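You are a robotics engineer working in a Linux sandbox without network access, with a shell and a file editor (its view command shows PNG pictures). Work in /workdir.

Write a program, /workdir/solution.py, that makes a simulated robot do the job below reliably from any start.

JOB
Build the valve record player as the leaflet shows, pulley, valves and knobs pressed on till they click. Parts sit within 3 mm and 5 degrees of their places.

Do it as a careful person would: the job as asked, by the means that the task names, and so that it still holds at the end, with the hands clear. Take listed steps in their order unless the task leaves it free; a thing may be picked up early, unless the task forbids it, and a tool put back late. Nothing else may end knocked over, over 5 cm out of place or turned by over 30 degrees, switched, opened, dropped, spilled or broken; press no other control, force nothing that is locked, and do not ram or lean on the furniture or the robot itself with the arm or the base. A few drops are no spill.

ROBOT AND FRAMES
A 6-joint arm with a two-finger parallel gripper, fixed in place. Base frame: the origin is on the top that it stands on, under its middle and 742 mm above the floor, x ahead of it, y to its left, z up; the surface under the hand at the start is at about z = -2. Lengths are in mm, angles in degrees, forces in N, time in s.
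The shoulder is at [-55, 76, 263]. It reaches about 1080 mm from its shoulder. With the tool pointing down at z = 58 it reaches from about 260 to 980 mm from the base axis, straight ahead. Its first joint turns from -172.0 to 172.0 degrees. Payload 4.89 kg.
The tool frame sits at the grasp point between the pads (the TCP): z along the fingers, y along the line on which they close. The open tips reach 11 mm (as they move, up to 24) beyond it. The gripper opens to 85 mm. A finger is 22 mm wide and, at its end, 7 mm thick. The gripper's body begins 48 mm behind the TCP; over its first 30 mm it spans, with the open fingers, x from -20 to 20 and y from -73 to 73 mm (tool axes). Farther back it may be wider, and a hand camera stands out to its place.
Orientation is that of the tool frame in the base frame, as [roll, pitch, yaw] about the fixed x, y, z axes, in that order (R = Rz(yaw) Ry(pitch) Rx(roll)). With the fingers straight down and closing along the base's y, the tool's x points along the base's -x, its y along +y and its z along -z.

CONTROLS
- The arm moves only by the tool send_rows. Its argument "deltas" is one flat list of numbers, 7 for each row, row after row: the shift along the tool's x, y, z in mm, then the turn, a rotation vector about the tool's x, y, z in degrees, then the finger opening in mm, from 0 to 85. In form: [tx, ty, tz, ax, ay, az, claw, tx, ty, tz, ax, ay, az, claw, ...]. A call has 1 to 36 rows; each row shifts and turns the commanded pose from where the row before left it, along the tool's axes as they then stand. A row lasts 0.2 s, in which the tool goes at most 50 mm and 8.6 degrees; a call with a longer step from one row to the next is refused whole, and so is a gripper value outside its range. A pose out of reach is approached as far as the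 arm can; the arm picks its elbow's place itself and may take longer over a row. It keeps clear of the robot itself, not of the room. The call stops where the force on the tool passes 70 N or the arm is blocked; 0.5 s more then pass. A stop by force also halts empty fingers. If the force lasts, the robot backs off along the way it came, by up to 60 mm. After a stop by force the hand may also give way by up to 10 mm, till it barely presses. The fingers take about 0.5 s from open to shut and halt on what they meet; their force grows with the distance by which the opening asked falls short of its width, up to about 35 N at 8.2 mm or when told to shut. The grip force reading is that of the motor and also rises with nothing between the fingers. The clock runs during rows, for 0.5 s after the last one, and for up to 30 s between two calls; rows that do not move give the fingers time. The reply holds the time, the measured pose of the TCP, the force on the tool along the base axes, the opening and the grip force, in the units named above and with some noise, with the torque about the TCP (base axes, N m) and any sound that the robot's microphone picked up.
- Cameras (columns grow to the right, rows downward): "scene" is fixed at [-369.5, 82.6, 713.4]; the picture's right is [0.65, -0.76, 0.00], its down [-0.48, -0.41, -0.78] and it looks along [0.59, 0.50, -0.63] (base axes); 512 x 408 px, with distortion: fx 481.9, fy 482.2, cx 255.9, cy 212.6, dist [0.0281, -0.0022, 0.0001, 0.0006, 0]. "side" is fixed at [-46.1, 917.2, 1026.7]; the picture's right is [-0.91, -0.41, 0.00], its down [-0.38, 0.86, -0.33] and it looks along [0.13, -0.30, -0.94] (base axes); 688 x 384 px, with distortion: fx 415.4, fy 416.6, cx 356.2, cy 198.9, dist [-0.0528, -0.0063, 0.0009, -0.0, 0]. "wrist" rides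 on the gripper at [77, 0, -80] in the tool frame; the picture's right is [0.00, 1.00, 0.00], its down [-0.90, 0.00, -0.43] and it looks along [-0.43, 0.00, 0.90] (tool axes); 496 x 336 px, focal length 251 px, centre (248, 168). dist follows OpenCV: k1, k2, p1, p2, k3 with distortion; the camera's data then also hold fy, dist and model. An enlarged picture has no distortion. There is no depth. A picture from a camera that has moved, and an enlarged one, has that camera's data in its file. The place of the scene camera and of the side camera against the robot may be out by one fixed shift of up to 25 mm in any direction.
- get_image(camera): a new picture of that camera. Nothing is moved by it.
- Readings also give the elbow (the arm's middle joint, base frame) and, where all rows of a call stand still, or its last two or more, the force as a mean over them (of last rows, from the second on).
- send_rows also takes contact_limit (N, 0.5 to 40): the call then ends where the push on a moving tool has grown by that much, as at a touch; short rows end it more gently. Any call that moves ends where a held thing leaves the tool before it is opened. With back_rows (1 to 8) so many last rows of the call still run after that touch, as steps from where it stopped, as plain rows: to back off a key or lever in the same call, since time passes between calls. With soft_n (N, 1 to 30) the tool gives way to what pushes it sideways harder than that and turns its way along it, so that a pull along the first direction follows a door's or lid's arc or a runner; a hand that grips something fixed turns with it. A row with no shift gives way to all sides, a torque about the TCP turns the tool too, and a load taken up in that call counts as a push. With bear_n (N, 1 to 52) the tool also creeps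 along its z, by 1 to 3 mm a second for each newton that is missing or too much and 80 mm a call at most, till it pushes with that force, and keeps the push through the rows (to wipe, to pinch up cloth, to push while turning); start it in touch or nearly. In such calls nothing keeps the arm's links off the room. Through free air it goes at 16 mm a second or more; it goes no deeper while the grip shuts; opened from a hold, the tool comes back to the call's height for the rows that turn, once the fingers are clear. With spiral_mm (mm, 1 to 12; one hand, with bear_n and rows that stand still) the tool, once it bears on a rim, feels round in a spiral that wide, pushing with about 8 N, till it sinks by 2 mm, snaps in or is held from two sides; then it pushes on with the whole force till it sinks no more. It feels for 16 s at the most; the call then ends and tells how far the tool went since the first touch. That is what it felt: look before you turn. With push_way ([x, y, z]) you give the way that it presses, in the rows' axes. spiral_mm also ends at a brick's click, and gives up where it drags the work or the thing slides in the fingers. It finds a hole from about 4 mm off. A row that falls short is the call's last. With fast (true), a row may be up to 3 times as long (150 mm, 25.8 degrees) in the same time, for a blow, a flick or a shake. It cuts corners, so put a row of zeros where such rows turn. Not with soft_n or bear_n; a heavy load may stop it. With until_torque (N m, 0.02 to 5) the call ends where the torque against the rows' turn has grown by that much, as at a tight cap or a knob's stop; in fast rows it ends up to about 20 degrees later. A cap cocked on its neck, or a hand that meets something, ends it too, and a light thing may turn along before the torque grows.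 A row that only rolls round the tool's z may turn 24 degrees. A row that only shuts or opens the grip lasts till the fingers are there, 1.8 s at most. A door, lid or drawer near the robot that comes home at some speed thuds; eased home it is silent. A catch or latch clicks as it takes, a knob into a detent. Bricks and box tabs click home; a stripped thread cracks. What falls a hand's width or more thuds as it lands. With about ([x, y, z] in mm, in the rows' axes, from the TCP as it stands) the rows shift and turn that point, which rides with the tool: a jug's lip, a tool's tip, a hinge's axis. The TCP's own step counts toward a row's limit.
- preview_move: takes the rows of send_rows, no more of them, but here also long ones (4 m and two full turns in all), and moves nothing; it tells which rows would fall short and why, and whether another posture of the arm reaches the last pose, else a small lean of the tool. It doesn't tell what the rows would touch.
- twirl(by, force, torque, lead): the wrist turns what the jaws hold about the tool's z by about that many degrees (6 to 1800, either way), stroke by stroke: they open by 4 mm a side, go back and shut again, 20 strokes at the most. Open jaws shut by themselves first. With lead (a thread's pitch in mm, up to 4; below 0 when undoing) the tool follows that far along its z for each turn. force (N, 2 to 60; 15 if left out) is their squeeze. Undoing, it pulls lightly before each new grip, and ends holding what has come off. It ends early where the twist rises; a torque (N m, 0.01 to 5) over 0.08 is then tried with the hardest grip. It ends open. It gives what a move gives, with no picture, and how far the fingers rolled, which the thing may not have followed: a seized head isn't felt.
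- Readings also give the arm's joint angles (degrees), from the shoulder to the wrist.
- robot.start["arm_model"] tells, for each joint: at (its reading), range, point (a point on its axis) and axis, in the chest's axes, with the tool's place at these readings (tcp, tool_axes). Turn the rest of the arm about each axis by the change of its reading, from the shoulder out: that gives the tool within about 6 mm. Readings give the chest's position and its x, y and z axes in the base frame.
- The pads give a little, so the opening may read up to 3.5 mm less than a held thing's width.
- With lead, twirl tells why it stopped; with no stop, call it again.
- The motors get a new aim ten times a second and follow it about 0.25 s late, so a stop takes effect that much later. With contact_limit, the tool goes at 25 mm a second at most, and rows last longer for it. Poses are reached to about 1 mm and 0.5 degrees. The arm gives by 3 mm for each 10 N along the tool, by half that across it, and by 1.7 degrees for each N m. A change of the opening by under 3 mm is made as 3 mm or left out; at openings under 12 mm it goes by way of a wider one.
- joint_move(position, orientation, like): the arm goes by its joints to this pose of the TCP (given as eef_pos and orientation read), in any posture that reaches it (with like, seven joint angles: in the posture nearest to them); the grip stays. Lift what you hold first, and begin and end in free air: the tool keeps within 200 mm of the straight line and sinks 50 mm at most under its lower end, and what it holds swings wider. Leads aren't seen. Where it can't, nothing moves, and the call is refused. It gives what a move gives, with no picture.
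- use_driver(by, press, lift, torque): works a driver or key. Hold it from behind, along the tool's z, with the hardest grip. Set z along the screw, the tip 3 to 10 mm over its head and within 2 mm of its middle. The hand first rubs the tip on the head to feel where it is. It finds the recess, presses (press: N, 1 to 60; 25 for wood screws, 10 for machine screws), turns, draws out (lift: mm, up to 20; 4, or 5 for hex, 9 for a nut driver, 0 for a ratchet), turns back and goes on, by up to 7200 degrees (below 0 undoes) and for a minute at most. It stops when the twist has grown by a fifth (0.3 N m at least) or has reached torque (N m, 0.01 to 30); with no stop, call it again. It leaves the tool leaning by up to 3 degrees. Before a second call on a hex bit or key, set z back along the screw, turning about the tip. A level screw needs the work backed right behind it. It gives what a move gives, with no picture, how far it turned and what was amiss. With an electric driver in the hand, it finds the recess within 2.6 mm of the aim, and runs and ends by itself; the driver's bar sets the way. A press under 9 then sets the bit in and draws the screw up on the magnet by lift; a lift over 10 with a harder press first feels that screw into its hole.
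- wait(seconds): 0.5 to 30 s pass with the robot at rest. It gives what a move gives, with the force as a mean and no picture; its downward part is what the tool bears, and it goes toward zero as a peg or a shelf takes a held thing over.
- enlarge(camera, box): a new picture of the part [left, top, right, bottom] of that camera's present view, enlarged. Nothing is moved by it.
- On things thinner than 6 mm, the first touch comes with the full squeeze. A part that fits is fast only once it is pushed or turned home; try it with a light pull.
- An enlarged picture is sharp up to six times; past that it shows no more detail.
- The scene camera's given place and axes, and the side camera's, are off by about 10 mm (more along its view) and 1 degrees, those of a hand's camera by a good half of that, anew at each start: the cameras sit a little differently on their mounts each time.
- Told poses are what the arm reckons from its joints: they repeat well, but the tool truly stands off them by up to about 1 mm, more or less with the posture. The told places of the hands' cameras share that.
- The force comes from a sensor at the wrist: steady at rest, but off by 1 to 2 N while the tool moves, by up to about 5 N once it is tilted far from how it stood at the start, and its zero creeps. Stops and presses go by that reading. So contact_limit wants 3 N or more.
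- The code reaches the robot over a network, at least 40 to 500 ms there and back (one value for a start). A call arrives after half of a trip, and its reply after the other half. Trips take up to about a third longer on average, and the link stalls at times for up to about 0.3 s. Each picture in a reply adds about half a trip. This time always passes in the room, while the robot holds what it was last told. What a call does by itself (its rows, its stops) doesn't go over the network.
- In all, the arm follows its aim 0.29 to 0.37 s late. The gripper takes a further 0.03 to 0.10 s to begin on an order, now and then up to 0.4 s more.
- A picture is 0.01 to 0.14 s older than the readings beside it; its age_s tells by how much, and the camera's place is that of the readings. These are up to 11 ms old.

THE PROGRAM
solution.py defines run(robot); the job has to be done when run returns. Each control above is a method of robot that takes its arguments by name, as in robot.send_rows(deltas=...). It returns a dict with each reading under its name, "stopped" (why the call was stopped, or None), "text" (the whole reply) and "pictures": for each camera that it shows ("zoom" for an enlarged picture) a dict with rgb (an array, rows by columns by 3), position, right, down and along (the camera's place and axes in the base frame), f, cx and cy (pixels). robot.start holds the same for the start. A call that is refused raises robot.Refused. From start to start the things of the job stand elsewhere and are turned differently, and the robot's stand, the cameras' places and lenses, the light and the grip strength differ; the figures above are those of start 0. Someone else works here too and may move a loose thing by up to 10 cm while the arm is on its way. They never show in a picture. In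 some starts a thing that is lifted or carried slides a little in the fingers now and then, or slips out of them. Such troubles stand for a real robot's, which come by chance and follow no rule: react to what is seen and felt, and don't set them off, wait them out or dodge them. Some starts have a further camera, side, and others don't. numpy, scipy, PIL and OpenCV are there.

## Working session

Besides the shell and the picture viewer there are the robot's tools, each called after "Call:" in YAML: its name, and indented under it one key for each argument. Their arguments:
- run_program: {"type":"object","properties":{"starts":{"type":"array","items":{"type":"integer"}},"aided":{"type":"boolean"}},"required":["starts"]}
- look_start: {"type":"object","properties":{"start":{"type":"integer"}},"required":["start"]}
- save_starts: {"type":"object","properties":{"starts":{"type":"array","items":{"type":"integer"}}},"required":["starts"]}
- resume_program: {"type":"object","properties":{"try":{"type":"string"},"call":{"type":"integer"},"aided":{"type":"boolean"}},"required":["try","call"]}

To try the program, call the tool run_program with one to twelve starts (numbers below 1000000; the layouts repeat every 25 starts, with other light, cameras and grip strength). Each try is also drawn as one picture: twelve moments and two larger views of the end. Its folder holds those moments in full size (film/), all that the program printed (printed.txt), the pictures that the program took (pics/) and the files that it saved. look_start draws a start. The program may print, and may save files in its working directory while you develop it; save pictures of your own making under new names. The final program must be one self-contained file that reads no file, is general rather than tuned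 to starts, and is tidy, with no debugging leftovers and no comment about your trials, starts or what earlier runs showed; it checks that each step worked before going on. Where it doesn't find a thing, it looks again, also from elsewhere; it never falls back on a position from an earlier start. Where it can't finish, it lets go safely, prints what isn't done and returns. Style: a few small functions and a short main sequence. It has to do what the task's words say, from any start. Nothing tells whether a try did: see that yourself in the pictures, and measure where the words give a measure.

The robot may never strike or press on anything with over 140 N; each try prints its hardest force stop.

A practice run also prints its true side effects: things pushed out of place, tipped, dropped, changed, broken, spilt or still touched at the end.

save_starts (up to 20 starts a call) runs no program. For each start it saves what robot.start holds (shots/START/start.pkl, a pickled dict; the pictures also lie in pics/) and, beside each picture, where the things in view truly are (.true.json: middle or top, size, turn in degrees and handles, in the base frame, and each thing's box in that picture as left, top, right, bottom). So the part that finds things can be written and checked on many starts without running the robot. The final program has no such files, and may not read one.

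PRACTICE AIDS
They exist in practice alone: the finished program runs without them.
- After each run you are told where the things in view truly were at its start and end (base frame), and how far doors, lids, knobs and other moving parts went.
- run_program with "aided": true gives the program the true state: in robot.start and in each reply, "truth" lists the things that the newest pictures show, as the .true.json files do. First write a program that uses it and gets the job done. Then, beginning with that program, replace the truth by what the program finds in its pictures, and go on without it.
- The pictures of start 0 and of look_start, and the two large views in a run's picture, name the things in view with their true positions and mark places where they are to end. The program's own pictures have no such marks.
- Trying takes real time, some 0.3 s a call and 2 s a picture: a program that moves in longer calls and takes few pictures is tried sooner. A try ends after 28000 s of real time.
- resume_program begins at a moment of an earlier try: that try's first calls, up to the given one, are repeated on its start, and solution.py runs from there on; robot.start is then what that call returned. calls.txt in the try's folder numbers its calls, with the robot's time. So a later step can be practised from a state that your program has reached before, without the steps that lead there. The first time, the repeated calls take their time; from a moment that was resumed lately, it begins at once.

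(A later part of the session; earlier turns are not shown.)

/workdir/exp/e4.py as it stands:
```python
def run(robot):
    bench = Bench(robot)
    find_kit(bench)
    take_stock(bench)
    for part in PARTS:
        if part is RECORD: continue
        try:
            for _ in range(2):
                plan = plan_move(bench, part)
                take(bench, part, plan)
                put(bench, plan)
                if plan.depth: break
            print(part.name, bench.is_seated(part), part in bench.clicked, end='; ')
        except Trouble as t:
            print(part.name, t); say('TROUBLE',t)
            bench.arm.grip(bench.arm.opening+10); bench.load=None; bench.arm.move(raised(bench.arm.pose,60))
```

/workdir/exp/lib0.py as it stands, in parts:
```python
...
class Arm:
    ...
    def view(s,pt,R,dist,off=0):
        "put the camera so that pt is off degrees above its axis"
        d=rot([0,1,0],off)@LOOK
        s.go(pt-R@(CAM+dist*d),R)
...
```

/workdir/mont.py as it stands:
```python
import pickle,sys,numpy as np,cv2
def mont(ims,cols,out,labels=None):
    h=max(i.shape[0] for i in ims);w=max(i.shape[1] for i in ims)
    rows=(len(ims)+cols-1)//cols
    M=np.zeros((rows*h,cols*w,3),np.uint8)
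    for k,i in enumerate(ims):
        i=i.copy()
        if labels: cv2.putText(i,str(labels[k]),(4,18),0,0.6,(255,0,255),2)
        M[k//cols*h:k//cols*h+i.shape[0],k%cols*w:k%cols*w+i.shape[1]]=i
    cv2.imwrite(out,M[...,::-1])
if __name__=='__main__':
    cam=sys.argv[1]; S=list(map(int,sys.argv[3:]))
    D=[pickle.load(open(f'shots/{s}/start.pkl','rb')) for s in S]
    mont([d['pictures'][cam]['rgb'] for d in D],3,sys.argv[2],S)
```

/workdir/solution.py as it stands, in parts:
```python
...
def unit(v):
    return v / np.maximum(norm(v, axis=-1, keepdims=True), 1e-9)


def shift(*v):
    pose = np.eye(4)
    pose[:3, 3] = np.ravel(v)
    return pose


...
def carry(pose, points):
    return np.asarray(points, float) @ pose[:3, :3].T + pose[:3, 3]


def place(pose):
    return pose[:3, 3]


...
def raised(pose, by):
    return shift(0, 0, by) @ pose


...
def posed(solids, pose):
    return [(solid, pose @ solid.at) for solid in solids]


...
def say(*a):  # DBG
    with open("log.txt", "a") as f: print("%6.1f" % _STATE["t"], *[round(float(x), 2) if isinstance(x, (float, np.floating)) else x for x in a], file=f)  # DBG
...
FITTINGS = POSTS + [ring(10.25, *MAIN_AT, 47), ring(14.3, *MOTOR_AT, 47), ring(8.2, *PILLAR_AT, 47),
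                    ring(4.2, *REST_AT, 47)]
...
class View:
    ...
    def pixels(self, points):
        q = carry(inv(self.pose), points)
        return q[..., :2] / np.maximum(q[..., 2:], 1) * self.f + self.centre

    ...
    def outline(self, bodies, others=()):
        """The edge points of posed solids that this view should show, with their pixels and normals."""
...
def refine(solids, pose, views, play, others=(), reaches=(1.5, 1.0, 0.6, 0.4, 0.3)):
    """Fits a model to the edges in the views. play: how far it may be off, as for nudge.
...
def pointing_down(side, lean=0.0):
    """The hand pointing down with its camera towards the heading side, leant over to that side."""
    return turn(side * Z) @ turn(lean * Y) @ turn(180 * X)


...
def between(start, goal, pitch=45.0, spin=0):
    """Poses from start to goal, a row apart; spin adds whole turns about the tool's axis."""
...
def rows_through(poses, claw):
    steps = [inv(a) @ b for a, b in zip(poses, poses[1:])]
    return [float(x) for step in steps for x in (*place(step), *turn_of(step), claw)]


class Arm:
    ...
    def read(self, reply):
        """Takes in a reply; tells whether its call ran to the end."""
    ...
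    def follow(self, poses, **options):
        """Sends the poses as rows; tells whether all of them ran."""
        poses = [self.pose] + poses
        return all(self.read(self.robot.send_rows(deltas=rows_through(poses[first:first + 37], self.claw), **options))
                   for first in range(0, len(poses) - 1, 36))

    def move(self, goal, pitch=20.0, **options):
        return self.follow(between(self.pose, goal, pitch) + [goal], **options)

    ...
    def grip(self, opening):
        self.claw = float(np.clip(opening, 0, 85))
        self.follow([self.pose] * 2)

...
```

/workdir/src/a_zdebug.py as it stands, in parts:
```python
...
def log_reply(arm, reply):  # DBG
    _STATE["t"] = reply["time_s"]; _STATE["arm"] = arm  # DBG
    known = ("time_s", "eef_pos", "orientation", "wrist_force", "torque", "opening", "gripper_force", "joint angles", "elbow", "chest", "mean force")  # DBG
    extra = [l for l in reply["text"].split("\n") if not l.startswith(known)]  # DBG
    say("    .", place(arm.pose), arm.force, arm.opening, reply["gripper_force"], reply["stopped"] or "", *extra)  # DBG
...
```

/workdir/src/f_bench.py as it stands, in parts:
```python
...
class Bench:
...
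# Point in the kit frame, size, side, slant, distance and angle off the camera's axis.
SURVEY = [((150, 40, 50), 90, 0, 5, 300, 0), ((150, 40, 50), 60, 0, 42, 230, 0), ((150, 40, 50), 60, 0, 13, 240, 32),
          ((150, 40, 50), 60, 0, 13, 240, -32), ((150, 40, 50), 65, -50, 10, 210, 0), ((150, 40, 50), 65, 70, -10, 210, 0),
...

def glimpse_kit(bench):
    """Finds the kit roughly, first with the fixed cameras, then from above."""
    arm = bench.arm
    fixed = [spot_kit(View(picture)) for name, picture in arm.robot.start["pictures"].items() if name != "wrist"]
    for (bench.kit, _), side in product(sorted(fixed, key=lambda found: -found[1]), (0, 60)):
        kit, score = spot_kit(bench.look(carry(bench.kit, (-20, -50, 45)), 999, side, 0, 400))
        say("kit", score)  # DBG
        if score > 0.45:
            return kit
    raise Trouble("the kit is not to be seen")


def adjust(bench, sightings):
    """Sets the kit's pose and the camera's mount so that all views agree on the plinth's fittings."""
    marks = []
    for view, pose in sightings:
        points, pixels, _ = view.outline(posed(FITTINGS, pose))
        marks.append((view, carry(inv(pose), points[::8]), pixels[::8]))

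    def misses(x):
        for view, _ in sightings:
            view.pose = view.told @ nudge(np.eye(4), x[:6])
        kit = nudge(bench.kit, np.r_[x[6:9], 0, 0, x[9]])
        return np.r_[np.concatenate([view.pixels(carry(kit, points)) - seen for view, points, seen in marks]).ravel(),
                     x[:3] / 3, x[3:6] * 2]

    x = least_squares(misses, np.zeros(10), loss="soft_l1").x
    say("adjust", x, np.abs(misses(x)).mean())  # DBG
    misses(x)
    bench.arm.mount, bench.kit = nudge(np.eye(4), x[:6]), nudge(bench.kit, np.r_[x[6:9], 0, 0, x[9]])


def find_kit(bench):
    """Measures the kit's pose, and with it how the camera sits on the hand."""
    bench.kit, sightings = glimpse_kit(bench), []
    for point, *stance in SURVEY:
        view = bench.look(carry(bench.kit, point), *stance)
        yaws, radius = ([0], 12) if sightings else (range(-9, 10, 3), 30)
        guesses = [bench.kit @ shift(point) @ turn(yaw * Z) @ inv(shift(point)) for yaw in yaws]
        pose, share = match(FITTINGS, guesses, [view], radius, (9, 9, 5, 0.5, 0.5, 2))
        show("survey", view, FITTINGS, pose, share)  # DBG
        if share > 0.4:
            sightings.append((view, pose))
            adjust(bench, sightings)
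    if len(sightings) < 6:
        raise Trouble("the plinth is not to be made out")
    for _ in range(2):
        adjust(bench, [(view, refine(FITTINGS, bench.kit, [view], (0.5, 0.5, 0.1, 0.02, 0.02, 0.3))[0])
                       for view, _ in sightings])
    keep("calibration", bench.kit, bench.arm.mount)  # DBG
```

```bash
cd /workdir && cat > ov.py <<'EOF'
import sys,cv2,glob
from mont import mont
# ov.py run cols scale idx...
d,cols,sc=sys.argv[1],int(sys.argv[2]),float(sys.argv[3]); idx=[]
for a in sys.argv[4:]:
    if '_' in a: d=a; continue
    x,_,y=a.partition('-'); idx+=[f'runs/{d}/o{i:03d}.jpg' for i in range(int(x),int(y or x)+1)]
mont([cv2.resize(cv2.imread(f)[...,::-1],None,fx=sc,fy=sc,interpolation=cv2.INTER_AREA) for f in idx if glob.glob(f)],cols,'v/a.png')
EOF
ls runs/008_start0; grep -v '    \. ' runs/008_start0/log.txt; python3 ov.py 008_start0 3 0.8 1-9
```

```text
calls.txt
film
film.png
keep.pkl
log.txt
o001.jpg
o002.jpg
o003.jpg
o004.jpg
o005.jpg
o006.jpg
o007.jpg
o008.jpg
o009.jpg
pics
printed.txt
solution.py
   7.6 kit 0.64
  12.8   view 1 survey 0.91 real 15
  12.8 adjust [-0.   -0.   -0.    0.    0.    0.   -5.08  4.29  0.02 -1.09] 0.0
  16.2   view 2 survey 0.87 real 17
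  16.2 adjust [-0.01 -1.11 -1.45  0.03  0.09 -0.03 -1.9   0.44  1.14  0.1 ] 0.06
  19.0   view 3 survey 0.92 real 19
  19.0 adjust [ 0.3  -2.39 -1.69 -0.05 -0.11  0.67  2.59  0.16 -0.15 -0.71] 0.2
  22.3   view 4 survey 0.89 real 21
  22.3 adjust [93.7   1.77 -4.18  0.42 -0.12  0.42  4.3  92.44  3.35  0.84] 0.47
  25.7   view 5 survey 0.05 real 24
  31.3   view 6 survey 0.13 real 27
  35.0   view 7 survey 0.11 real 29
  39.4   view 8 survey 0.08 real 32
  44.3   view 9 survey 0.21 real 35
```

View /workdir/v/a.png

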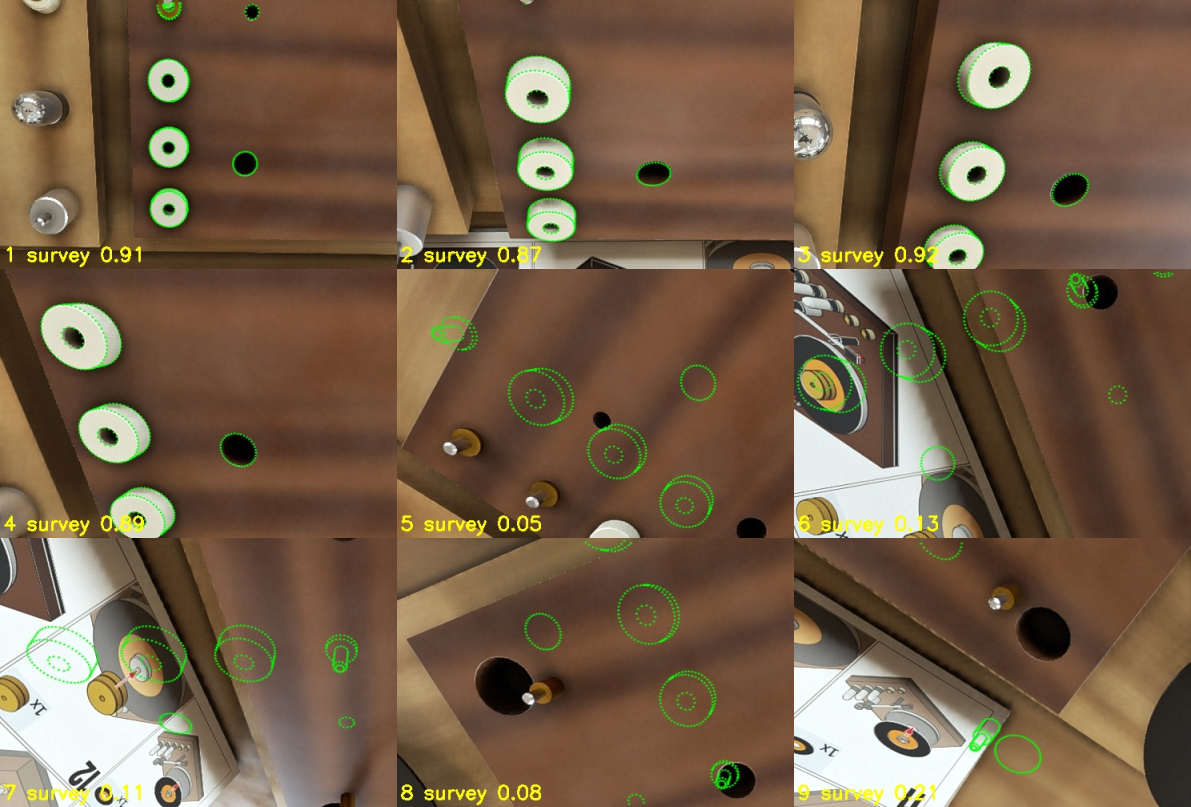

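```bash
cd /workdir && python3 - <<'EOF'
p='src/f_bench.py'; s=open(p).read()
s=s.replace('''        return np.r_[np.concatenate([view.pixels(carry(kit, points)) - seen for view, points, seen in marks]).ravel(),
                     x[:3] / 3, x[3:6] * 2]

    x = least_squares(misses, np.zeros(10), loss="soft_l1").x
    say("adjust", x, np.abs(misses(x)).mean())  # DBG''','''        off = [(view.pixels(carry(kit, points)) - seen) / np.sqrt(len(seen)) for view, points, seen in marks]
        return np.r_[np.concatenate(off).ravel(), x[:3] / 20, x[3:6] / 3]

    x = least_squares(misses, np.zeros(10)).x
    say("adjust", x, norm(misses(x)[:-6]) / np.sqrt(len(marks)))  # DBG''')
a=s.index("SURVEY = ["); b=s.index("def glimpse_kit")
s=s[:a]+'''SURVEY = [((150, 40, 50), 90, 0, 5, 300, 0), ((150, 40, 50), 70, -50, 10, 210, 0), ((150, 40, 50), 60, 0, 42, 230, 0),
          ((150, 40, 50), 65, 0, 13, 240, 32), ((150, 40, 50), 65, 0, 13, 240, -32), ((150, 40, 50), 65, 70, -10, 210, 0),
          ((150, 40, 50), 65, 90, 42, 230, 0), ((150, 40, 50), 65, 160, 10, 230, 0), ((-55, 55, 50), 75, 40, 20, 210, 0)]


'''+s[b:]
open(p,'w').write(s)
EOF
cat src/[a-y]_*.py exp/e4.py > solution.py && python3 -c "import solution"
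```

```text
(no output)
```

Call:
run_program:
  starts: [0]

```text
start 0: the program crashed; ended at 44 s after 30 calls; force stops 0; side effects: none; picture: runs/009_start0/film.png
truly, at the start (base frame, mm): main bearing middle [-8.0, 359.0, 13.0], turned 18.0 degrees; spindle hub middle [139.0, 284.0, 45.0], turned -94.0 degrees; drive motor middle [74.0, 354.0, 60.0], turned -94.0 degrees; vinyl single middle [345.0, 902.0, 48.0], turned -94.0 degrees; idler wheel middle [148.0, 414.0, 41.0], turned -94.0 degrees; arm pillar middle [358.0, 400.0, 49.0], turned -94.0 degrees; platter middle [158.0, 914.0, 34.0], turned -94.0 degrees; record weight middle [209.0, 279.0, 45.0], turned -94.0 degrees; tone arm middle [103.0, 632.0, 29.0], turned -4.0 degrees; arm rest middle [353.0, 335.0, 50.0], turned -94.0 degrees; counterweight middle [349.0, 270.0, 42.0], turned -94.0 degrees; motor pulley middle [70.0, 289.0, 41.0], turned -94.0 degrees; radio valve middle [288.0, 404.0, 58.0], turned -94.0 degrees; radio valve middle [283.0, 339.0, 58.0], turned -94.0 degrees; radio valve middle [279.0, 275.0, 58.0], turned -94.0 degrees; control knob middle [218.0, 409.0, 43.0], turned -94.0 degrees
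truly, at the end (base frame, mm): main bearing middle [-8.0, 359.0, 13.0], turned 18.0 degrees; spindle hub middle [139.0, 284.0, 45.0], turned -94.0 degrees; drive motor middle [74.0, 354.0, 60.0], turned -94.0 degrees; vinyl single middle [345.0, 902.0, 48.0], turned -94.0 degrees; idler wheel middle [148.0, 414.0, 41.0], turned -94.0 degrees; arm pillar middle [358.0, 400.0, 49.0], turned -94.0 degrees; platter middle [158.0, 914.0, 34.0], turned -94.0 degrees; record weight middle [209.0, 279.0, 45.0], turned -94.0 degrees; tone arm middle [103.0, 632.0, 29.0], turned -4.0 degrees; arm rest middle [353.0, 335.0, 50.0], turned -94.0 degrees; counterweight middle [349.0, 270.0, 42.0], turned -94.0 degrees; motor pulley middle [70.0, 289.0, 41.0], turned -94.0 degrees; radio valve middle [288.0, 404.0, 58.0], turned -94.0 degrees; radio valve middle [283.0, 339.0, 58.0], turned -94.0 degrees; radio valve middle [279.0, 275.0, 58.0], turned -94.0 degrees; control knob middle [218.0, 409.0, 43.0], turned -94.0 degrees
Traceback (most recent call last):
  File "solution.py", line 1044, in run
    find_kit(bench)
    ~~~~~~~~^^^^^^^
  File "solution.py", line 744, in find_kit
    raise Trouble("the plinth is not to be made out")
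<run_path>.Trouble: the plinth is not to be made out
```

```bash
cd /workdir && grep -v '    \. ' runs/009_start0/log.txt; python3 -c "import scipy; print(scipy.__version__)"
```

```text
   7.6 kit 0.64
  12.8   view 1 survey 0.91 real 15
  12.8 adjust [ 0.   -0.   -0.   -0.    0.    0.   -5.48  4.12  0.09 -0.85] 0.0
  16.6   view 2 survey 0.9 real 18
  16.6 adjust [-4.03 -2.39 -1.24 -0.02 -0.24 -0.03 -2.65 -5.16  0.29 -0.06] 0.09
  20.6   view 3 survey 0.85 real 20
  20.6 adjust [ 9.2  -1.    3.88 -0.03 -5.1   3.76 19.78 -0.65 -2.89 -5.42] 2.21
  23.6   view 4 survey 0.45 real 22
  23.6 adjust [ 14.21  -2.72  -3.19  -1.16  -5.88  -0.07 -19.    -2.86   0.81   7.13] 7.08
  26.8   view 5 survey 0.24 real 25
  31.1   view 6 survey 0.36 real 27
  34.9   view 7 survey 0.3 real 30
  39.3   view 8 survey 0.34 real 33
  44.2   view 9 survey 0.42 real 36
  44.2 adjust [ 21.15 -17.56  -6.16  -4.03  -6.54  -2.27   2.75   5.36  -5.55  -1.13] 6.81
1.16.1
```

```bash
cd /workdir && python3 - <<'EOF'
p='src/f_bench.py'; s=open(p).read()
a=s.index("def adjust"); b=s.index("    def misses(x):")
s=s[:a]+'''def sighting(view, pose):
    """Points on the plinth's fittings, with the pixels where a fit to this view has them."""
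    points, pixels, _ = view.outline(posed(FITTINGS, pose))
    return view, carry(inv(pose), points[::8]), pixels[::8]


def adjust(bench, sightings):
    """Sets the kit's pose and the camera's mount so that all views agree on the plinth's fittings."""
'''+s[b:]
s=s.replace("in marks]","in sightings]").replace("len(marks)","len(sightings)").replace("sightings.append((view, pose))","sightings.append(sighting(view, pose))")
s=s.replace('''[(view, refine(FITTINGS, bench.kit, [view], (0.5, 0.5, 0.1, 0.02, 0.02, 0.3))[0])
                       for view, _ in sightings])''','''[sighting(view, refine(FITTINGS, bench.kit, [view], (0.5, 0.5, 0.1, 0.02, 0.02, 0.3))[0])
                       for view, *_ in sightings])''').replace("for view, _ in sightings:","for view, *_ in sightings:").replace("if share > 0.4:","if share > 0.6:")
open(p,'w').write(s)
EOF
cat src/[a-y]_*.py exp/e4.py > solution.py && python3 -c "import solution"
```

```text
(no output)
```

Call:
run_program:
  starts: [0]
  aided: true

```text
start 0: the program ran to its end; ended at 572 s after 326 calls; force stops 0; side effects: none; picture: runs/010_start0/film.png
truly, at the start (base frame, mm): main bearing middle [-8.0, 359.0, 13.0], turned 18.0 degrees; spindle hub middle [139.0, 284.0, 45.0], turned -94.0 degrees; drive motor middle [74.0, 354.0, 60.0], turned -94.0 degrees; vinyl single middle [345.0, 902.0, 48.0], turned -94.0 degrees; idler wheel middle [148.0, 414.0, 41.0], turned -94.0 degrees; arm pillar middle [358.0, 400.0, 49.0], turned -94.0 degrees; platter middle [158.0, 914.0, 34.0], turned -94.0 degrees; record weight middle [209.0, 279.0, 45.0], turned -94.0 degrees; tone arm middle [103.0, 632.0, 29.0], turned -4.0 degrees; arm rest middle [353.0, 335.0, 50.0], turned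 -94.0 degrees; counterweight middle [349.0, 270.0, 42.0], turned -94.0 degrees; motor pulley middle [70.0, 289.0, 41.0], turned -94.0 degrees; radio valve middle [288.0, 404.0, 58.0], turned -94.0 degrees; radio valve middle [283.0, 339.0, 58.0], turned -94.0 degrees; radio valve middle [279.0, 275.0, 58.0], turned -94.0 degrees; control knob middle [218.0, 409.0, 43.0], turned -94.0 degrees
truly, at the end (base frame, mm): main bearing middle [272.0, 661.0, 40.0], turned 13.0 degrees; spindle hub middle [272.0, 660.0, 65.0], turned -94.0 degrees; drive motor middle [365.0, 744.0, 48.0], turned -60.0 degrees; vinyl single middle [345.0, 902.0, 48.0], turned -94.0 degrees; idler wheel middle [355.0, 721.0, 67.0], turned -49.0 degrees; arm pillar middle [358.0, 400.0, 49.0], turned -94.0 degrees; platter middle [158.0, 914.0, 34.0], turned -94.0 degrees; record weight middle [209.0, 279.0, 45.0], turned -94.0 degrees; tone arm middle [103.0, 632.0, 29.0], turned -4.0 degrees; arm rest middle [353.0, 335.0, 50.0], turned -94.0 degrees; counterweight middle [349.0, 270.0, 42.0], turned -94.0 degrees; motor pulley middle [365.0, 744.0, 68.0], turned -58.0 degrees; radio valve middle [288.0, 404.0, 58.0], turned -94.0 degrees; radio valve middle [283.0, 340.0, 58.0], turned -94.0 degrees; radio valve middle [279.0, 275.0, 58.0], turned -94.0 degrees; control knob middle [218.0, 409.0, 43.0], turned -94.0 degrees
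drive motor True False; main bearing True False; motor pulley True False; spindle hub True False; idler wheel True False; platter the hand did not get there
radio valve the hand did not get there
radio valve the radio valve lies where the hand cannot take it
radio valve the radio valve lies where the hand cannot take it
control knob the control knob lies where the hand cannot take it
control knob the control knob lies where the hand cannot take it
arm rest the arm rest lies where the hand cannot take it
arm pillar the arm pillar lies where the hand cannot take it
tone arm the tone arm lies where the hand cannot take it
counterweight the counterweight lies where the hand cannot take it
record weight the record weight lies where the hand cannot take it
```

```bash
cd /workdir && grep -v '    \. ' runs/010_start0/log.txt | cut -c1-170 | head -130; python3 ov.py 010_start0 6 0.6 10-50
```

```text
   7.7 kit 0.64
  13.0   view 1 survey 0.92 real 16
  13.0 adjust [-0.   -0.    0.   -0.    0.    0.   -6.53  4.37  0.06 -0.84] 0.0
  16.8   view 2 survey 0.9 real 18
  16.8 adjust [-3.98 -2.28 -1.23 -0.02 -0.25 -0.03 -2.53 -5.14  0.3  -0.06] 0.1
  20.8   view 3 survey 0.86 real 21
  20.8 adjust [-5.49 -2.85 -1.53 -0.05  0.09  0.01 -0.44  0.29  0.05 -0.01] 0.15
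  23.6   view 4 survey 0.93 real 23
  23.6 adjust [-5.61 -3.33 -1.28 -0.12  0.15 -0.02 -0.08  0.12 -0.16  0.03] 0.18
  26.7   view 5 survey 0.89 real 25
  26.7 adjust [-5.99 -2.88 -1.34 -0.04  0.22 -0.08 -0.35 -0.21  0.2   0.09] 0.2
  31.1   view 6 survey 0.88 real 28
  31.1 adjust [-6.07 -3.24 -1.19 -0.06  0.28 -0.07 -0.1   0.23 -0.28  0.  ] 0.27
  34.9   view 7 survey 0.94 real 30
  34.9 adjust [-6.22 -3.25 -1.7  -0.06  0.33 -0.07 -0.24  0.1   0.42  0.01] 0.49
  39.3   view 8 survey 0.91 real 33
  39.3 adjust [-6.18 -3.27 -1.69 -0.05  0.3  -0.07 -0.07 -0.06 -0.04 -0.  ] 0.52
  44.3   view 9 survey 0.84 real 36
  44.3 adjust [-5.93 -3.33 -1.7  -0.06  0.24 -0.05  0.31  0.03 -0.   -0.11] 0.54
  44.3 adjust [-5.94 -3.22 -1.63 -0.03  0.24 -0.06  0.04  0.   -0.01 -0.01] 0.43
  44.3 adjust [-5.95 -3.16 -1.61 -0.01  0.25 -0.07  0.02  0.01  0.   -0.01] 0.42
  49.7   view 10 drive motor 0.79 real 41
  49.7    off [ 319.98 -177.66   35.  ] [-0.02 -0.26 -0.  ]
  49.7   view 11 main bearing 0.17 real 41
  49.7    off [ 256.32 -174.51   13.  ] [ 1.32  2.89 -0.  ]
  49.7   view 12 motor pulley 0.0 real 41
  49.7    off [ 390.33 -182.05   35.  ] [ 5.33 -4.65  0.  ]
  49.7   view 13 spindle hub 0.74 real 41
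  49.7    off [ 384.71 -107.61    9.  ] [-0.29 -0.21 -0.  ]
  49.7   view 14 idler wheel 0.85 real 41
  49.7    off [ 255.   -107.92   35.  ] [ 0.   -0.52 -0.  ]
  53.0   view 15 radio valve 0.67 real 43
  53.0    off [254.85  32.06  27.  ] [-0.15 -0.54  0.  ]
  53.0   view 16 radio valve 0.53 real 43
  53.0    off [319.62  32.09  27.  ] [-0.38 -0.51 -0.  ]
  53.0   view 17 radio valve 0.54 real 44
  53.0    off [384.39  32.22  27.  ] [-0.61 -0.38 -0.  ]
  53.0   view 18 control knob 0.82 real 44
  53.0    off [254.91 -37.77  35.  ] [-0.09 -0.37 -0.  ]
  53.0   view 19 control knob 0.81 real 44
  53.0    off [319.73 -37.7   35.  ] [-0.27 -0.3  -0.  ]
  53.0   view 20 record weight 0.8 real 44
  53.0    off [384.64 -37.46  35.  ] [-0.36 -0.06 -0.  ]
  55.7   view 21 arm rest 0.6 real 46
  55.7    off [319.64 102.45  17.  ] [-0.36 -0.15 -0.  ]
  55.7   view 22 arm pillar 0.76 real 46
  55.7    off [254.71 102.23  15.  ] [-0.29 -0.37 -0.  ]
  55.7   view 23 counterweight 0.87 real 46
  55.7    off [384.54 102.5   35.  ] [-0.46 -0.1  -0.  ]
  59.1   view 24 overview main bearing 0 real 50
  59.1 leads [(0.53, array([ 321., -259.,   11.])), (0.44, array([ 320., -259.,   11.])), (0.22, array([ 322., -250.,   11.])), (0.17, array([461., -85.,  11.])), (0.17, 
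  68.2   view 25 examine main bearing 0.67 real 58
  68.2   view 26 examine main bearing 0.67 real 58
  75.0   view 27 overview motor pulley 0 real 63
  75.0 leads [(0.46, array([ 385., -178.,   41.])), (0.42, array([ 385., -178.,   41.])), (0.2, array([459., -85.,   4.])), (0.2, array([ 401., -217.,   13.])), (0.17, ar
  86.1   view 28 examine motor pulley 0.64 real 71
  86.1   view 29 examine motor pulley 0.64 real 71
  86.1 plan drive motor cost 8.5 w 28 tip [ 0.   0.  25.5] short 0 (0, 0) (0, 30) depth 24 tilt 0
 109.3   view 30 drive motor 0.74 real 96
 109.3    off [ 319.97 -177.4    35.  ] [-0.01  0.26 -0.  ]
 120.2    in hand [ 0.08 -0.16  0.01] [-0.04 -0.09 -0.01] 0.76 free [-0.27 -0.14  0.58] [-0.03  0.02 -0.01] 0.78
 120.2   view 31 held drive motor 0.76 real 106
 126.4    in hand [ 0.01 -0.11  0.01] [-0.03 -0.03 -0.01] 0.83 free [-0.31 -0.09  0.61] [-0.03  0.16 -0.01] 0.86
 126.4   view 32 held drive motor 0.83 real 114
 133.8    left [-0.21  0.29 21.78]
 143.3    left [ 0.39 -1.11 -0.02]
 145.9   view 33 drive motor 0.84 real 168
 145.9    off [-87.99  86.1   23.  ] [ 0.41 -0.   -0.  ]
 145.9 plan main bearing cost 10.5 w 28 tip [-0.   0.  23.5] short 0 (1, 4) (0, 0) depth 22 tilt 0
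 159.1   view 34 main bearing 0.7 real 182
 159.1    off [ 319.71 -258.56   -2.66] [ 0.05  0.26 -0.  ]
 163.8    in hand [-0.02  0.15 -0.  ] [0.04 0.06 0.02] 0.63 free [ 0.86  0.13 -0.65] [ 0.03  0.84 -0.01] 0.71
 163.8   view 35 held main bearing 0.63 real 186
 169.8    in hand [0.06 0.03 0.  ] [0.02 0.02 0.01] 0.65 free [ 0.71  0.01 -0.37] [ 0.01  0.75 -0.  ] 0.76
 169.8   view 36 held main bearing 0.65 real 194
 179.0    left [ 0.18 -0.32 -0.87]
 179.0    left [ 0.18 -0.32 -0.87]
 181.5   view 37 main bearing 0.75 real 214
 181.5    off [ 0.2  -0.27 25.  ] [ 0.2  -0.27 -0.  ]
 181.5 plan motor pulley cost 8.1 w 16 tip [0.  0.  3.5] short 0 (1, 0) (0, 30) depth 11 tilt 0
 188.4   view 38 motor pulley 0.69 real 220
 188.4    off [ 384.7  -177.33   34.39] [-0.22  0.25  0.  ]
 198.1    in hand [0.05 0.1  0.  ] [ 0.01 -0.02  0.  ] 0.32 free [ 0.22  0.1  -0.28] [ 0.01 -0.42  0.  ] 0.35
 198.1    SLID [ 0.17  0.86 -0.41] [ 0.01 -0.86  0.  ] 0.67
 198.1   view 39 held motor pulley 0.67 real 227
 204.9    in hand [-0.1  -0.02 -0.01] [0.   0.05 0.  ] 0.56 free [ 0.55 -0.02 -0.94] [-0.    0.22 -0.  ] 0.67
 204.9   view 40 held motor pulley 0.56 real 235
 212.3    left [-0.51  0.21  8.41]
 235.2    left [ 0.99  2.31 -6.99]
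 239.1   view 41 motor pulley 0.64 real 363
 239.1    off [-89.89  86.68  61.  ] [-1.9   0.58  0.  ]
 239.1 plan spindle hub cost 3.5 w 7 tip [ 0.   0.  36.5] short 0 (0, 0) (0, 0) depth 26 tilt 0
 250.1   view 42 spindle hub 0.71 real 375
 250.1    off [ 384.41 -107.49    9.  ] [-0.3   0.12 -0.  ]
 255.4    in hand [-0.14  0.04 -0.  ] [ 0.01  0.14 -0.  ] 0.54 free [-0.83  0.16  0.25] [ 0.05 -0.45  0.02] 0.73
 255.4   view 43 held spindle hub 0.54 real 381
 261.2    in hand [-0.01  0.19 -0.  ] [ 0.06 -0.02 -0.01] 0.71 free [-0.31  0.21 -0.06] [ 0.07 -0.43  0.01] 0.74
 261.2   view 44 held spindle hub 0.71 real 389
 270.9    left [-0.25 -0.12 -0.3 ]
 270.9    left [-0.25 -0.12 -0.3 ]
 273.9   view 45 spindle hub 0.69 real 412
 273.9    off [ 0.31 -0.77 29.  ] [ 0.1 -0.5 -0. ]
 273.9 plan idler wheel cost 6.6 w 30 tip [0.  0.  1.5] short 0 (0, 0) (0, 45) depth 12 tilt 0
 280.4   view 46 idler wheel 0.84 real 417
 280.4    off [ 254.59 -107.65   34.99] [-0.41  0.27 -0.01]
 290.0    in hand [-0.49 -0.01 -0.02] [0.   0.13 0.01] 0.84 free [-0.76 -0.01  0.18] [-0.    0.25  0.  ] 0.84
 290.0   view 47 held idler wheel 0.84 real 424
 295.6    in hand [-0.41  0.11 -0.02] [0.01 0.11 0.  ] 0.84 free [-0.46  0.1  -0.06] [ 0.01  0.1  -0.  ] 0.85
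 295.6   view 48 held idler wheel 0.84 real 430
 303.8    left [ 0.03  0.15 -0.26]
 303.8    left [ 0.03  0.15 -0.26]
 306.3   view 49 idler wheel 0.87 real 446
 306.3    off [-65.5   77.53  60.99] [ 0.2  -0.37 -0.01]
 306.3 plan platter cost 8.2 w 38 tip [ 0.   0.  12.1] short 0 (0, 0) (0, 0) depth 36 tilt 0
 312.1   view 50 platter 0.62 real 451
 312.1    off [-245.09 -132.06   23.  ] [-0.09 -0.36 -0.  ]
 316.6    in hand [ 0.05 -0.01  0.01] [-0.01 -0.03  0.  ] 0.59 free [-0.18 -0.02  0.61] [-0.   -0.32  0.  ] 0.64
 316.6   view 51 held platter 0.59 real 459
 316.6 TROUBLE the hand did not get there
 320.2 plan radio valve cost 8.7 w 22 tip [0.  0.  9.5] short 0 (0, 120) (0, -105) depth 8 tilt 0
 328.7 TROUBLE the hand did not get there
 331.3 TROUBLE the radio valve lies where the hand cannot take it
 363.7 TROUBLE the radio valve lies where the hand cannot take it
 396.1 TROUBLE the control knob lies where the hand cannot take it
 428.4 TROUBLE the control knob lies where the hand cannot take it
 461.0 TROUBLE the arm rest lies where the hand cannot take it
 469.2 TROUBLE the arm pillar lies where the hand cannot take it
 501.4 TROUBLE the tone arm lies where the hand cannot take it
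 508.5 TROUBLE the counterweight lies where the hand cannot take it
 540.5 TROUBLE the record weight lies where the hand cannot take it
```

```bash
cd /workdir && awk '/plan motor pulley/{f=1} /plan spindle hub/{f=0} f' runs/010_start0/log.txt | cut -c1-330;  awk '/plan platter/{f=1} f' runs/010_start0/log.txt | head -12| cut -c1-330
```

```text
 181.5 plan motor pulley cost 8.1 w 16 tip [0.  0.  3.5] short 0 (1, 0) (0, 30) depth 11 tilt 0
 184.1     . [273.  660.7 101.1] [ 0.    0.35 -0.6 ] 30.4 0.0  joints allow a turn about the tool's z of: [110.0, -240.0]
 188.4     . [ 68.4 288.8  93.3] [0.  0.2 0.8] 30.4 0.1  joints allow a turn about the tool's z of: [110.0, -230.0]
 188.4   view 38 motor pulley 0.69 real 220
 188.4    off [ 384.7  -177.33   34.39] [-0.22  0.25  0.  ]
 189.7     . [ 70.2 288.6  78.8] [0.5 0.5 0.5] 30.4 0.0  joints allow a turn about the tool's z of: [110.0, -230.0]
 191.4     . [ 69.9 289.7  62. ] [0.  0.2 0.6] 30.4 0.0  joints allow a turn about the tool's z of: [110.0, -230.0]
 192.4     . [ 70.3 288.8  63.1] [-0.3  0.4  0.1] 30.4 0.1  joints allow a turn about the tool's z of: [110.0, -230.0]
 193.5     . [ 69.6 289.7  62. ] [0.1 0.7 0.1] 30.4 0.1  joints allow a turn about the tool's z of: [110.0, -230.0]
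 194.6     . [ 69.7 288.2  62.1] [0.7 1.  0.5] 30.4 0.0  joints allow a turn about the tool's z of: [110.0, -230.0]
 195.7     . [ 70.3 288.9  63. ] [0.4 0.4 0. ] 30.4 0.1  joints allow a turn about the tool's z of: [110.0, -230.0]
 196.8     . [ 69.7 289.7  62. ] [0.1 0.4 0.1] 30.4 0.1  joints allow a turn about the tool's z of: [110.0, -230.0]
 198.1     . [ 69.7 289.6  62. ] [0.32 0.49 0.51] 16.0 27.8  joints allow a turn about the tool's z of: [110.0, -230.0]
 198.1    in hand [0.05 0.1  0.  ] [ 0.01 -0.02  0.  ] 0.32 free [ 0.22  0.1  -0.28] [ 0.01 -0.42  0.  ] 0.35
 198.1    SLID [ 0.17  0.86 -0.41] [ 0.01 -0.86  0.  ] 0.67
 198.1   view 39 held motor pulley 0.67 real 227
 204.9     . [364.7 742.9 112.7] [-0.4  0.6  0.5] 16.0 27.5  joints allow a turn about the tool's z of: [140.0, -200.0]
 204.9    in hand [-0.1  -0.02 -0.01] [0.   0.05 0.  ] 0.56 free [ 0.55 -0.02 -0.94] [-0.    0.22 -0.  ] 0.67
 204.9   view 40 held motor pulley 0.56 real 235
 206.1     . [364.  742.4 101.4] [-0.1  0.7  0.3] 16.0 27.6  joints allow a turn about the tool's z of: [140.0, -200.0]
 207.2     . [365.  742.9 101.3] [-0.1  0.5  0.2] 16.0 28.0  joints allow a turn about the tool's z of: [140.0, -200.0]
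 208.3     . [364.9 742.9 101.3] [-0.2  0.4  0.2] 16.0 26.6  joints allow a turn about the tool's z of: [140.0, -200.0]
 209.3     . [364.9 742.9 101.3] [-0.2  0.5  0.2] 16.0 27.4  joints allow a turn about the tool's z of: [140.0, -200.0]
 210.4     . [363.4 743.1 101.1] [0.2 0.5 0.2] 16.0 27.3  joints allow a turn about the tool's z of: [140.0, -200.0]
 212.3     . [364.1 743.   96.6] [-0.1  0.7 -0.5] 16.0 27.0 stopped in row 6: the force on the tool changed by as much as was asked; the commanded pose now lies on the row's line, as far along as the tool got joints allow a turn about the tool's z of: [140.0, -200.0] stopped in row 6: the force on the tool changed by as much as 
 212.3    left [-0.51  0.21  8.41]
 228.4     . [364.  744.8  87.9] [ 0.58 -0.45  7.73] 16.0 27.5 stopped in row 8: it sank and bears again, or is held from two sides; the commanded pose is now the measured one joints allow a turn about the tool's z of: [140.0, -200.0] the tool went since the first touch: [-0.1, 1.3, -0.8] stopped in row 8: it sank and bears agai
 230.7     . [365.4 744.8  81.3] [ 0.02 -4.45 13.9 ] 15.6 26.0  joints allow a turn about the tool's z of: [140.0, -200.0]
 233.0     . [365.4 744.9  81.3] [ -3.35 -11.72  33.12] 15.6 25.8  joints allow a turn about the tool's z of: [140.0, -200.0]
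 235.2     . [365.6 745.1  81.2] [ -5.81 -16.92  48.08] 15.6 26.4  joints allow a turn about the tool's z of: [140.0, -200.0]
 235.2    left [ 0.99  2.31 -6.99]
 237.8     . [365.7 744.9  81.4] [-0.23  0.58  0.4 ] 22.4 0.0  joints allow a turn about the tool's z of: [140.0, -200.0]
 239.1     . [363.8 744.7  85.8] [-0.6  0.7 -0.3] 22.4 0.1  joints allow a turn about the tool's z of: [140.0, -200.0]
 239.1   view 41 motor pulley 0.64 real 363
 239.1    off [-89.89  86.68  61.  ] [-1.9   0.58  0.  ]
 306.3 plan platter cost 8.2 w 38 tip [ 0.   0.  12.1] short 0 (0, 0) (0, 0) depth 36 tilt 0
 308.6     . [353.8 720.6 116.3] [-0.07  0.72 -0.09] 52.1 0.1  joints allow a turn about the tool's z of: [150.0, -190.0]
 312.1     . [157.6 914.5  88.9] [0.1 0.3 0.6] 52.1 0.1  joints allow a turn about the tool's z of: [90.0, -250.0]
 312.1   view 50 platter 0.62 real 451
 312.1    off [-245.09 -132.06   23.  ] [-0.09 -0.36 -0.  ]
 313.5     . [158.2 914.8  75.1] [-0.2  0.8  0.4] 52.1 0.0  joints allow a turn about the tool's z of: [90.0, -250.0]
 315.2     . [157.  914.4  58.1] [-0.2  0.5  1.1] 52.1 0.1  joints allow a turn about the tool's z of: [90.0, -250.0]
 316.6     . [156.9 914.3  58.2] [-0.27  0.1   1.37] 37.6 28.6  joints allow a turn about the tool's z of: [90.0, -250.0]
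 316.6    in hand [ 0.05 -0.01  0.01] [-0.01 -0.03  0.  ] 0.59 free [-0.18 -0.02  0.61] [-0.   -0.32  0.  ] 0.64
 316.6   view 51 held platter 0.59 real 459
 316.6 TROUBLE the hand did not get there
 318.5     . [156.9 914.2  58.2] [-0.29  0.37  0.93] 48.5 0.0  joints allow a turn about the tool's z of: [90.0, -250.0]
```

View /workdir/v/a.png

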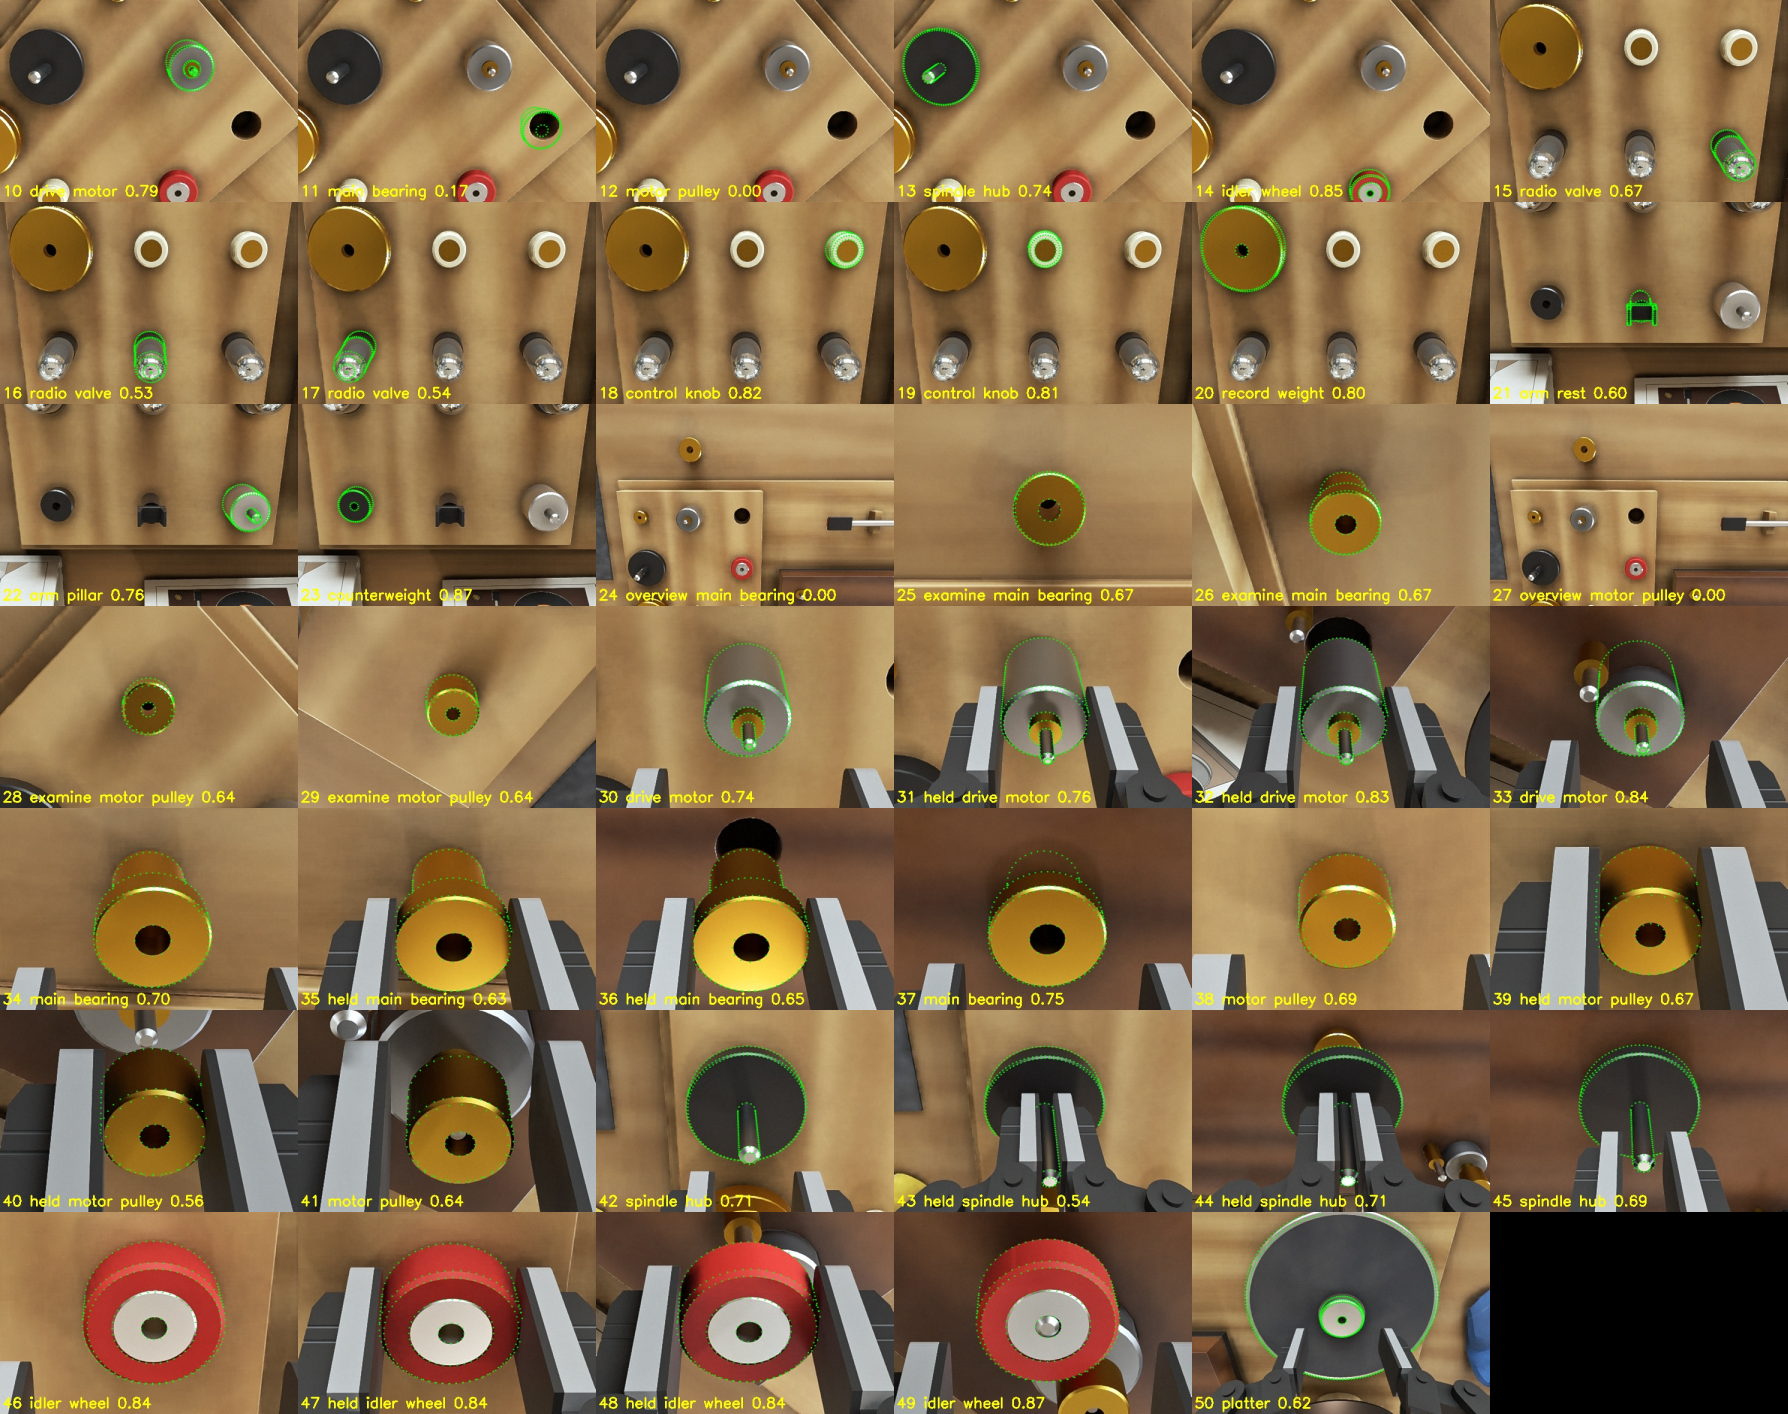

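```bash
cd /workdir && sed -i 's/"chest", "mean force")/"chest", "mean force", "joints allow", "stopped")/' src/a_zdebug.py && awk '/plan spindle hub/{f=1} f' runs/010_start0/log.txt | head -3 | cut -c1-100; awk '/plan drive motor/{f=1} /plan main/{f=0} f' runs/010_start0/log.txt | sed 's/joints allow.*\]//' | tail -14 | cut -c1-200
cat > exp/e5.py <<'EOF'
def run(robot):
    arm=Arm(robot); cmd=[arm.pose]
    def go(*goals,pitch=40,**o):
        P=[cmd[0]]
        for g in goals: P+=between(P[-1],g,pitch)
        arm.read(robot.send_rows(deltas=rows_through(P,arm.claw),**o)); cmd[0]=P[-1]
    arm.grip(0)
    G=shift(300,700,100)@pointing_down(180); go(G)
    r=unit(np.array([240,700,0.])); t=np.cross(Z,r); B=np.array([t,r,Z])
    def off(): return B@(place(arm.pose)-place(G))
    for k,d in enumerate(B):
        out=[]
        for s in list(range(1,9))+list(range(7,-1,-1)):
            go(shift(d*.4*s)@G); out.append(off()[k])
        print('ramp',k,np.round(out,1))
    for name,pre,pitch in (('t4',[4*t],40),('tr4z',[4*t+4*r+4*Z],40),('slow',[4*t+4*r+4*Z],1.5),('z10',[10*Z],40),('both',[4*t+4*r+4*Z,-3*t-3*r-3*Z],40)):
        out=[]
        for s in range(7):
            g=shift((t+r*.7+Z*.4)*.3*s)@G
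            go(*[shift(p)@g for p in pre]); go(g,pitch=pitch); out.append(B@(place(arm.pose)-place(g)))
        print(name,*np.round(out,1).T)
    go(shift(300,700,73)@pointing_down(180))
    for f in (20,40):
        arm.follow([arm.pose]*8,bear_n=f,push_way=[0,0,1]); print(f,place(arm.pose),arm.force)
    arm.follow([arm.pose]*3); print(place(arm.pose),arm.force)
    arm.move(raised(arm.pose,10)); print(place(arm.pose),arm.force)
    arm.follow([arm.pose]*3); print(place(arm.pose),arm.force)
    arm.move(raised(arm.pose,10)); print(place(arm.pose),arm.force)
EOF
cat src/[a-y]_*.py exp/e5.py > solution.py
```

```text
 239.1 plan spindle hub cost 3.5 w 7 tip [ 0.   0.  36.5] short 0 (0, 0) (0, 0) depth 26 tilt 0
 245.7     . [363.8 744.7  85.8] [-0.39  0.6  -0.24] 22.4 0.1  joints allow a turn about the tool's 
 250.1     . [138.8 284.8 125.9] [-0.21  0.17  0.33] 22.4 0.0  joints allow a turn about the tool's 
 126.4   view 32 held drive motor 0.83 real 114
 127.7     . [364.3 742.9  98.7] [-0.1  0.4 -0.2] 27.9 34.5  
 128.8     . [364.3 742.8  98.8] [ 0.   0.3 -0.4] 27.9 34.1  
 129.8     . [365.3 743.2  99.1] [ 0.4  0.2 -0.8] 27.9 34.6  
 130.9     . [364.3 742.6  98.7] [ 0.3  0.2 -0.8] 27.9 34.3  
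 132.0     . [364.3 744.1  98.3] [-0.1  0.2 -0.5] 27.9 34.2  
 133.8     . [364.5 743.6  94.5] [-0.2 -0.3 -0.9] 27.9 34.4 stopped in row 6: the force on the tool changed by as much as was asked; the commanded pose now lies on the row's line, as far along as the 
 133.8    left [-0.21  0.29 21.78]
 143.3     . [365.1 742.2  72.7] [ 0.23 -0.42  4.96] 27.9 34.4 stopped in row 8: it sank and bears again, or is held from two sides; the commanded pose is now the measured one  stopped in row 8: it sa
 143.3    left [ 0.39 -1.11 -0.02]
 144.6     . [365.  742.2  72.6] [-0.04  0.81 -0.28] 34.8 0.1  
 145.9     . [364.9 742.3 103.5] [ 0.3  0.3 -0.4] 34.8 0.0  
 145.9   view 33 drive motor 0.84 real 168
 145.9    off [-87.99  86.1   23.  ] [ 0.41 -0.   -0.  ]
```

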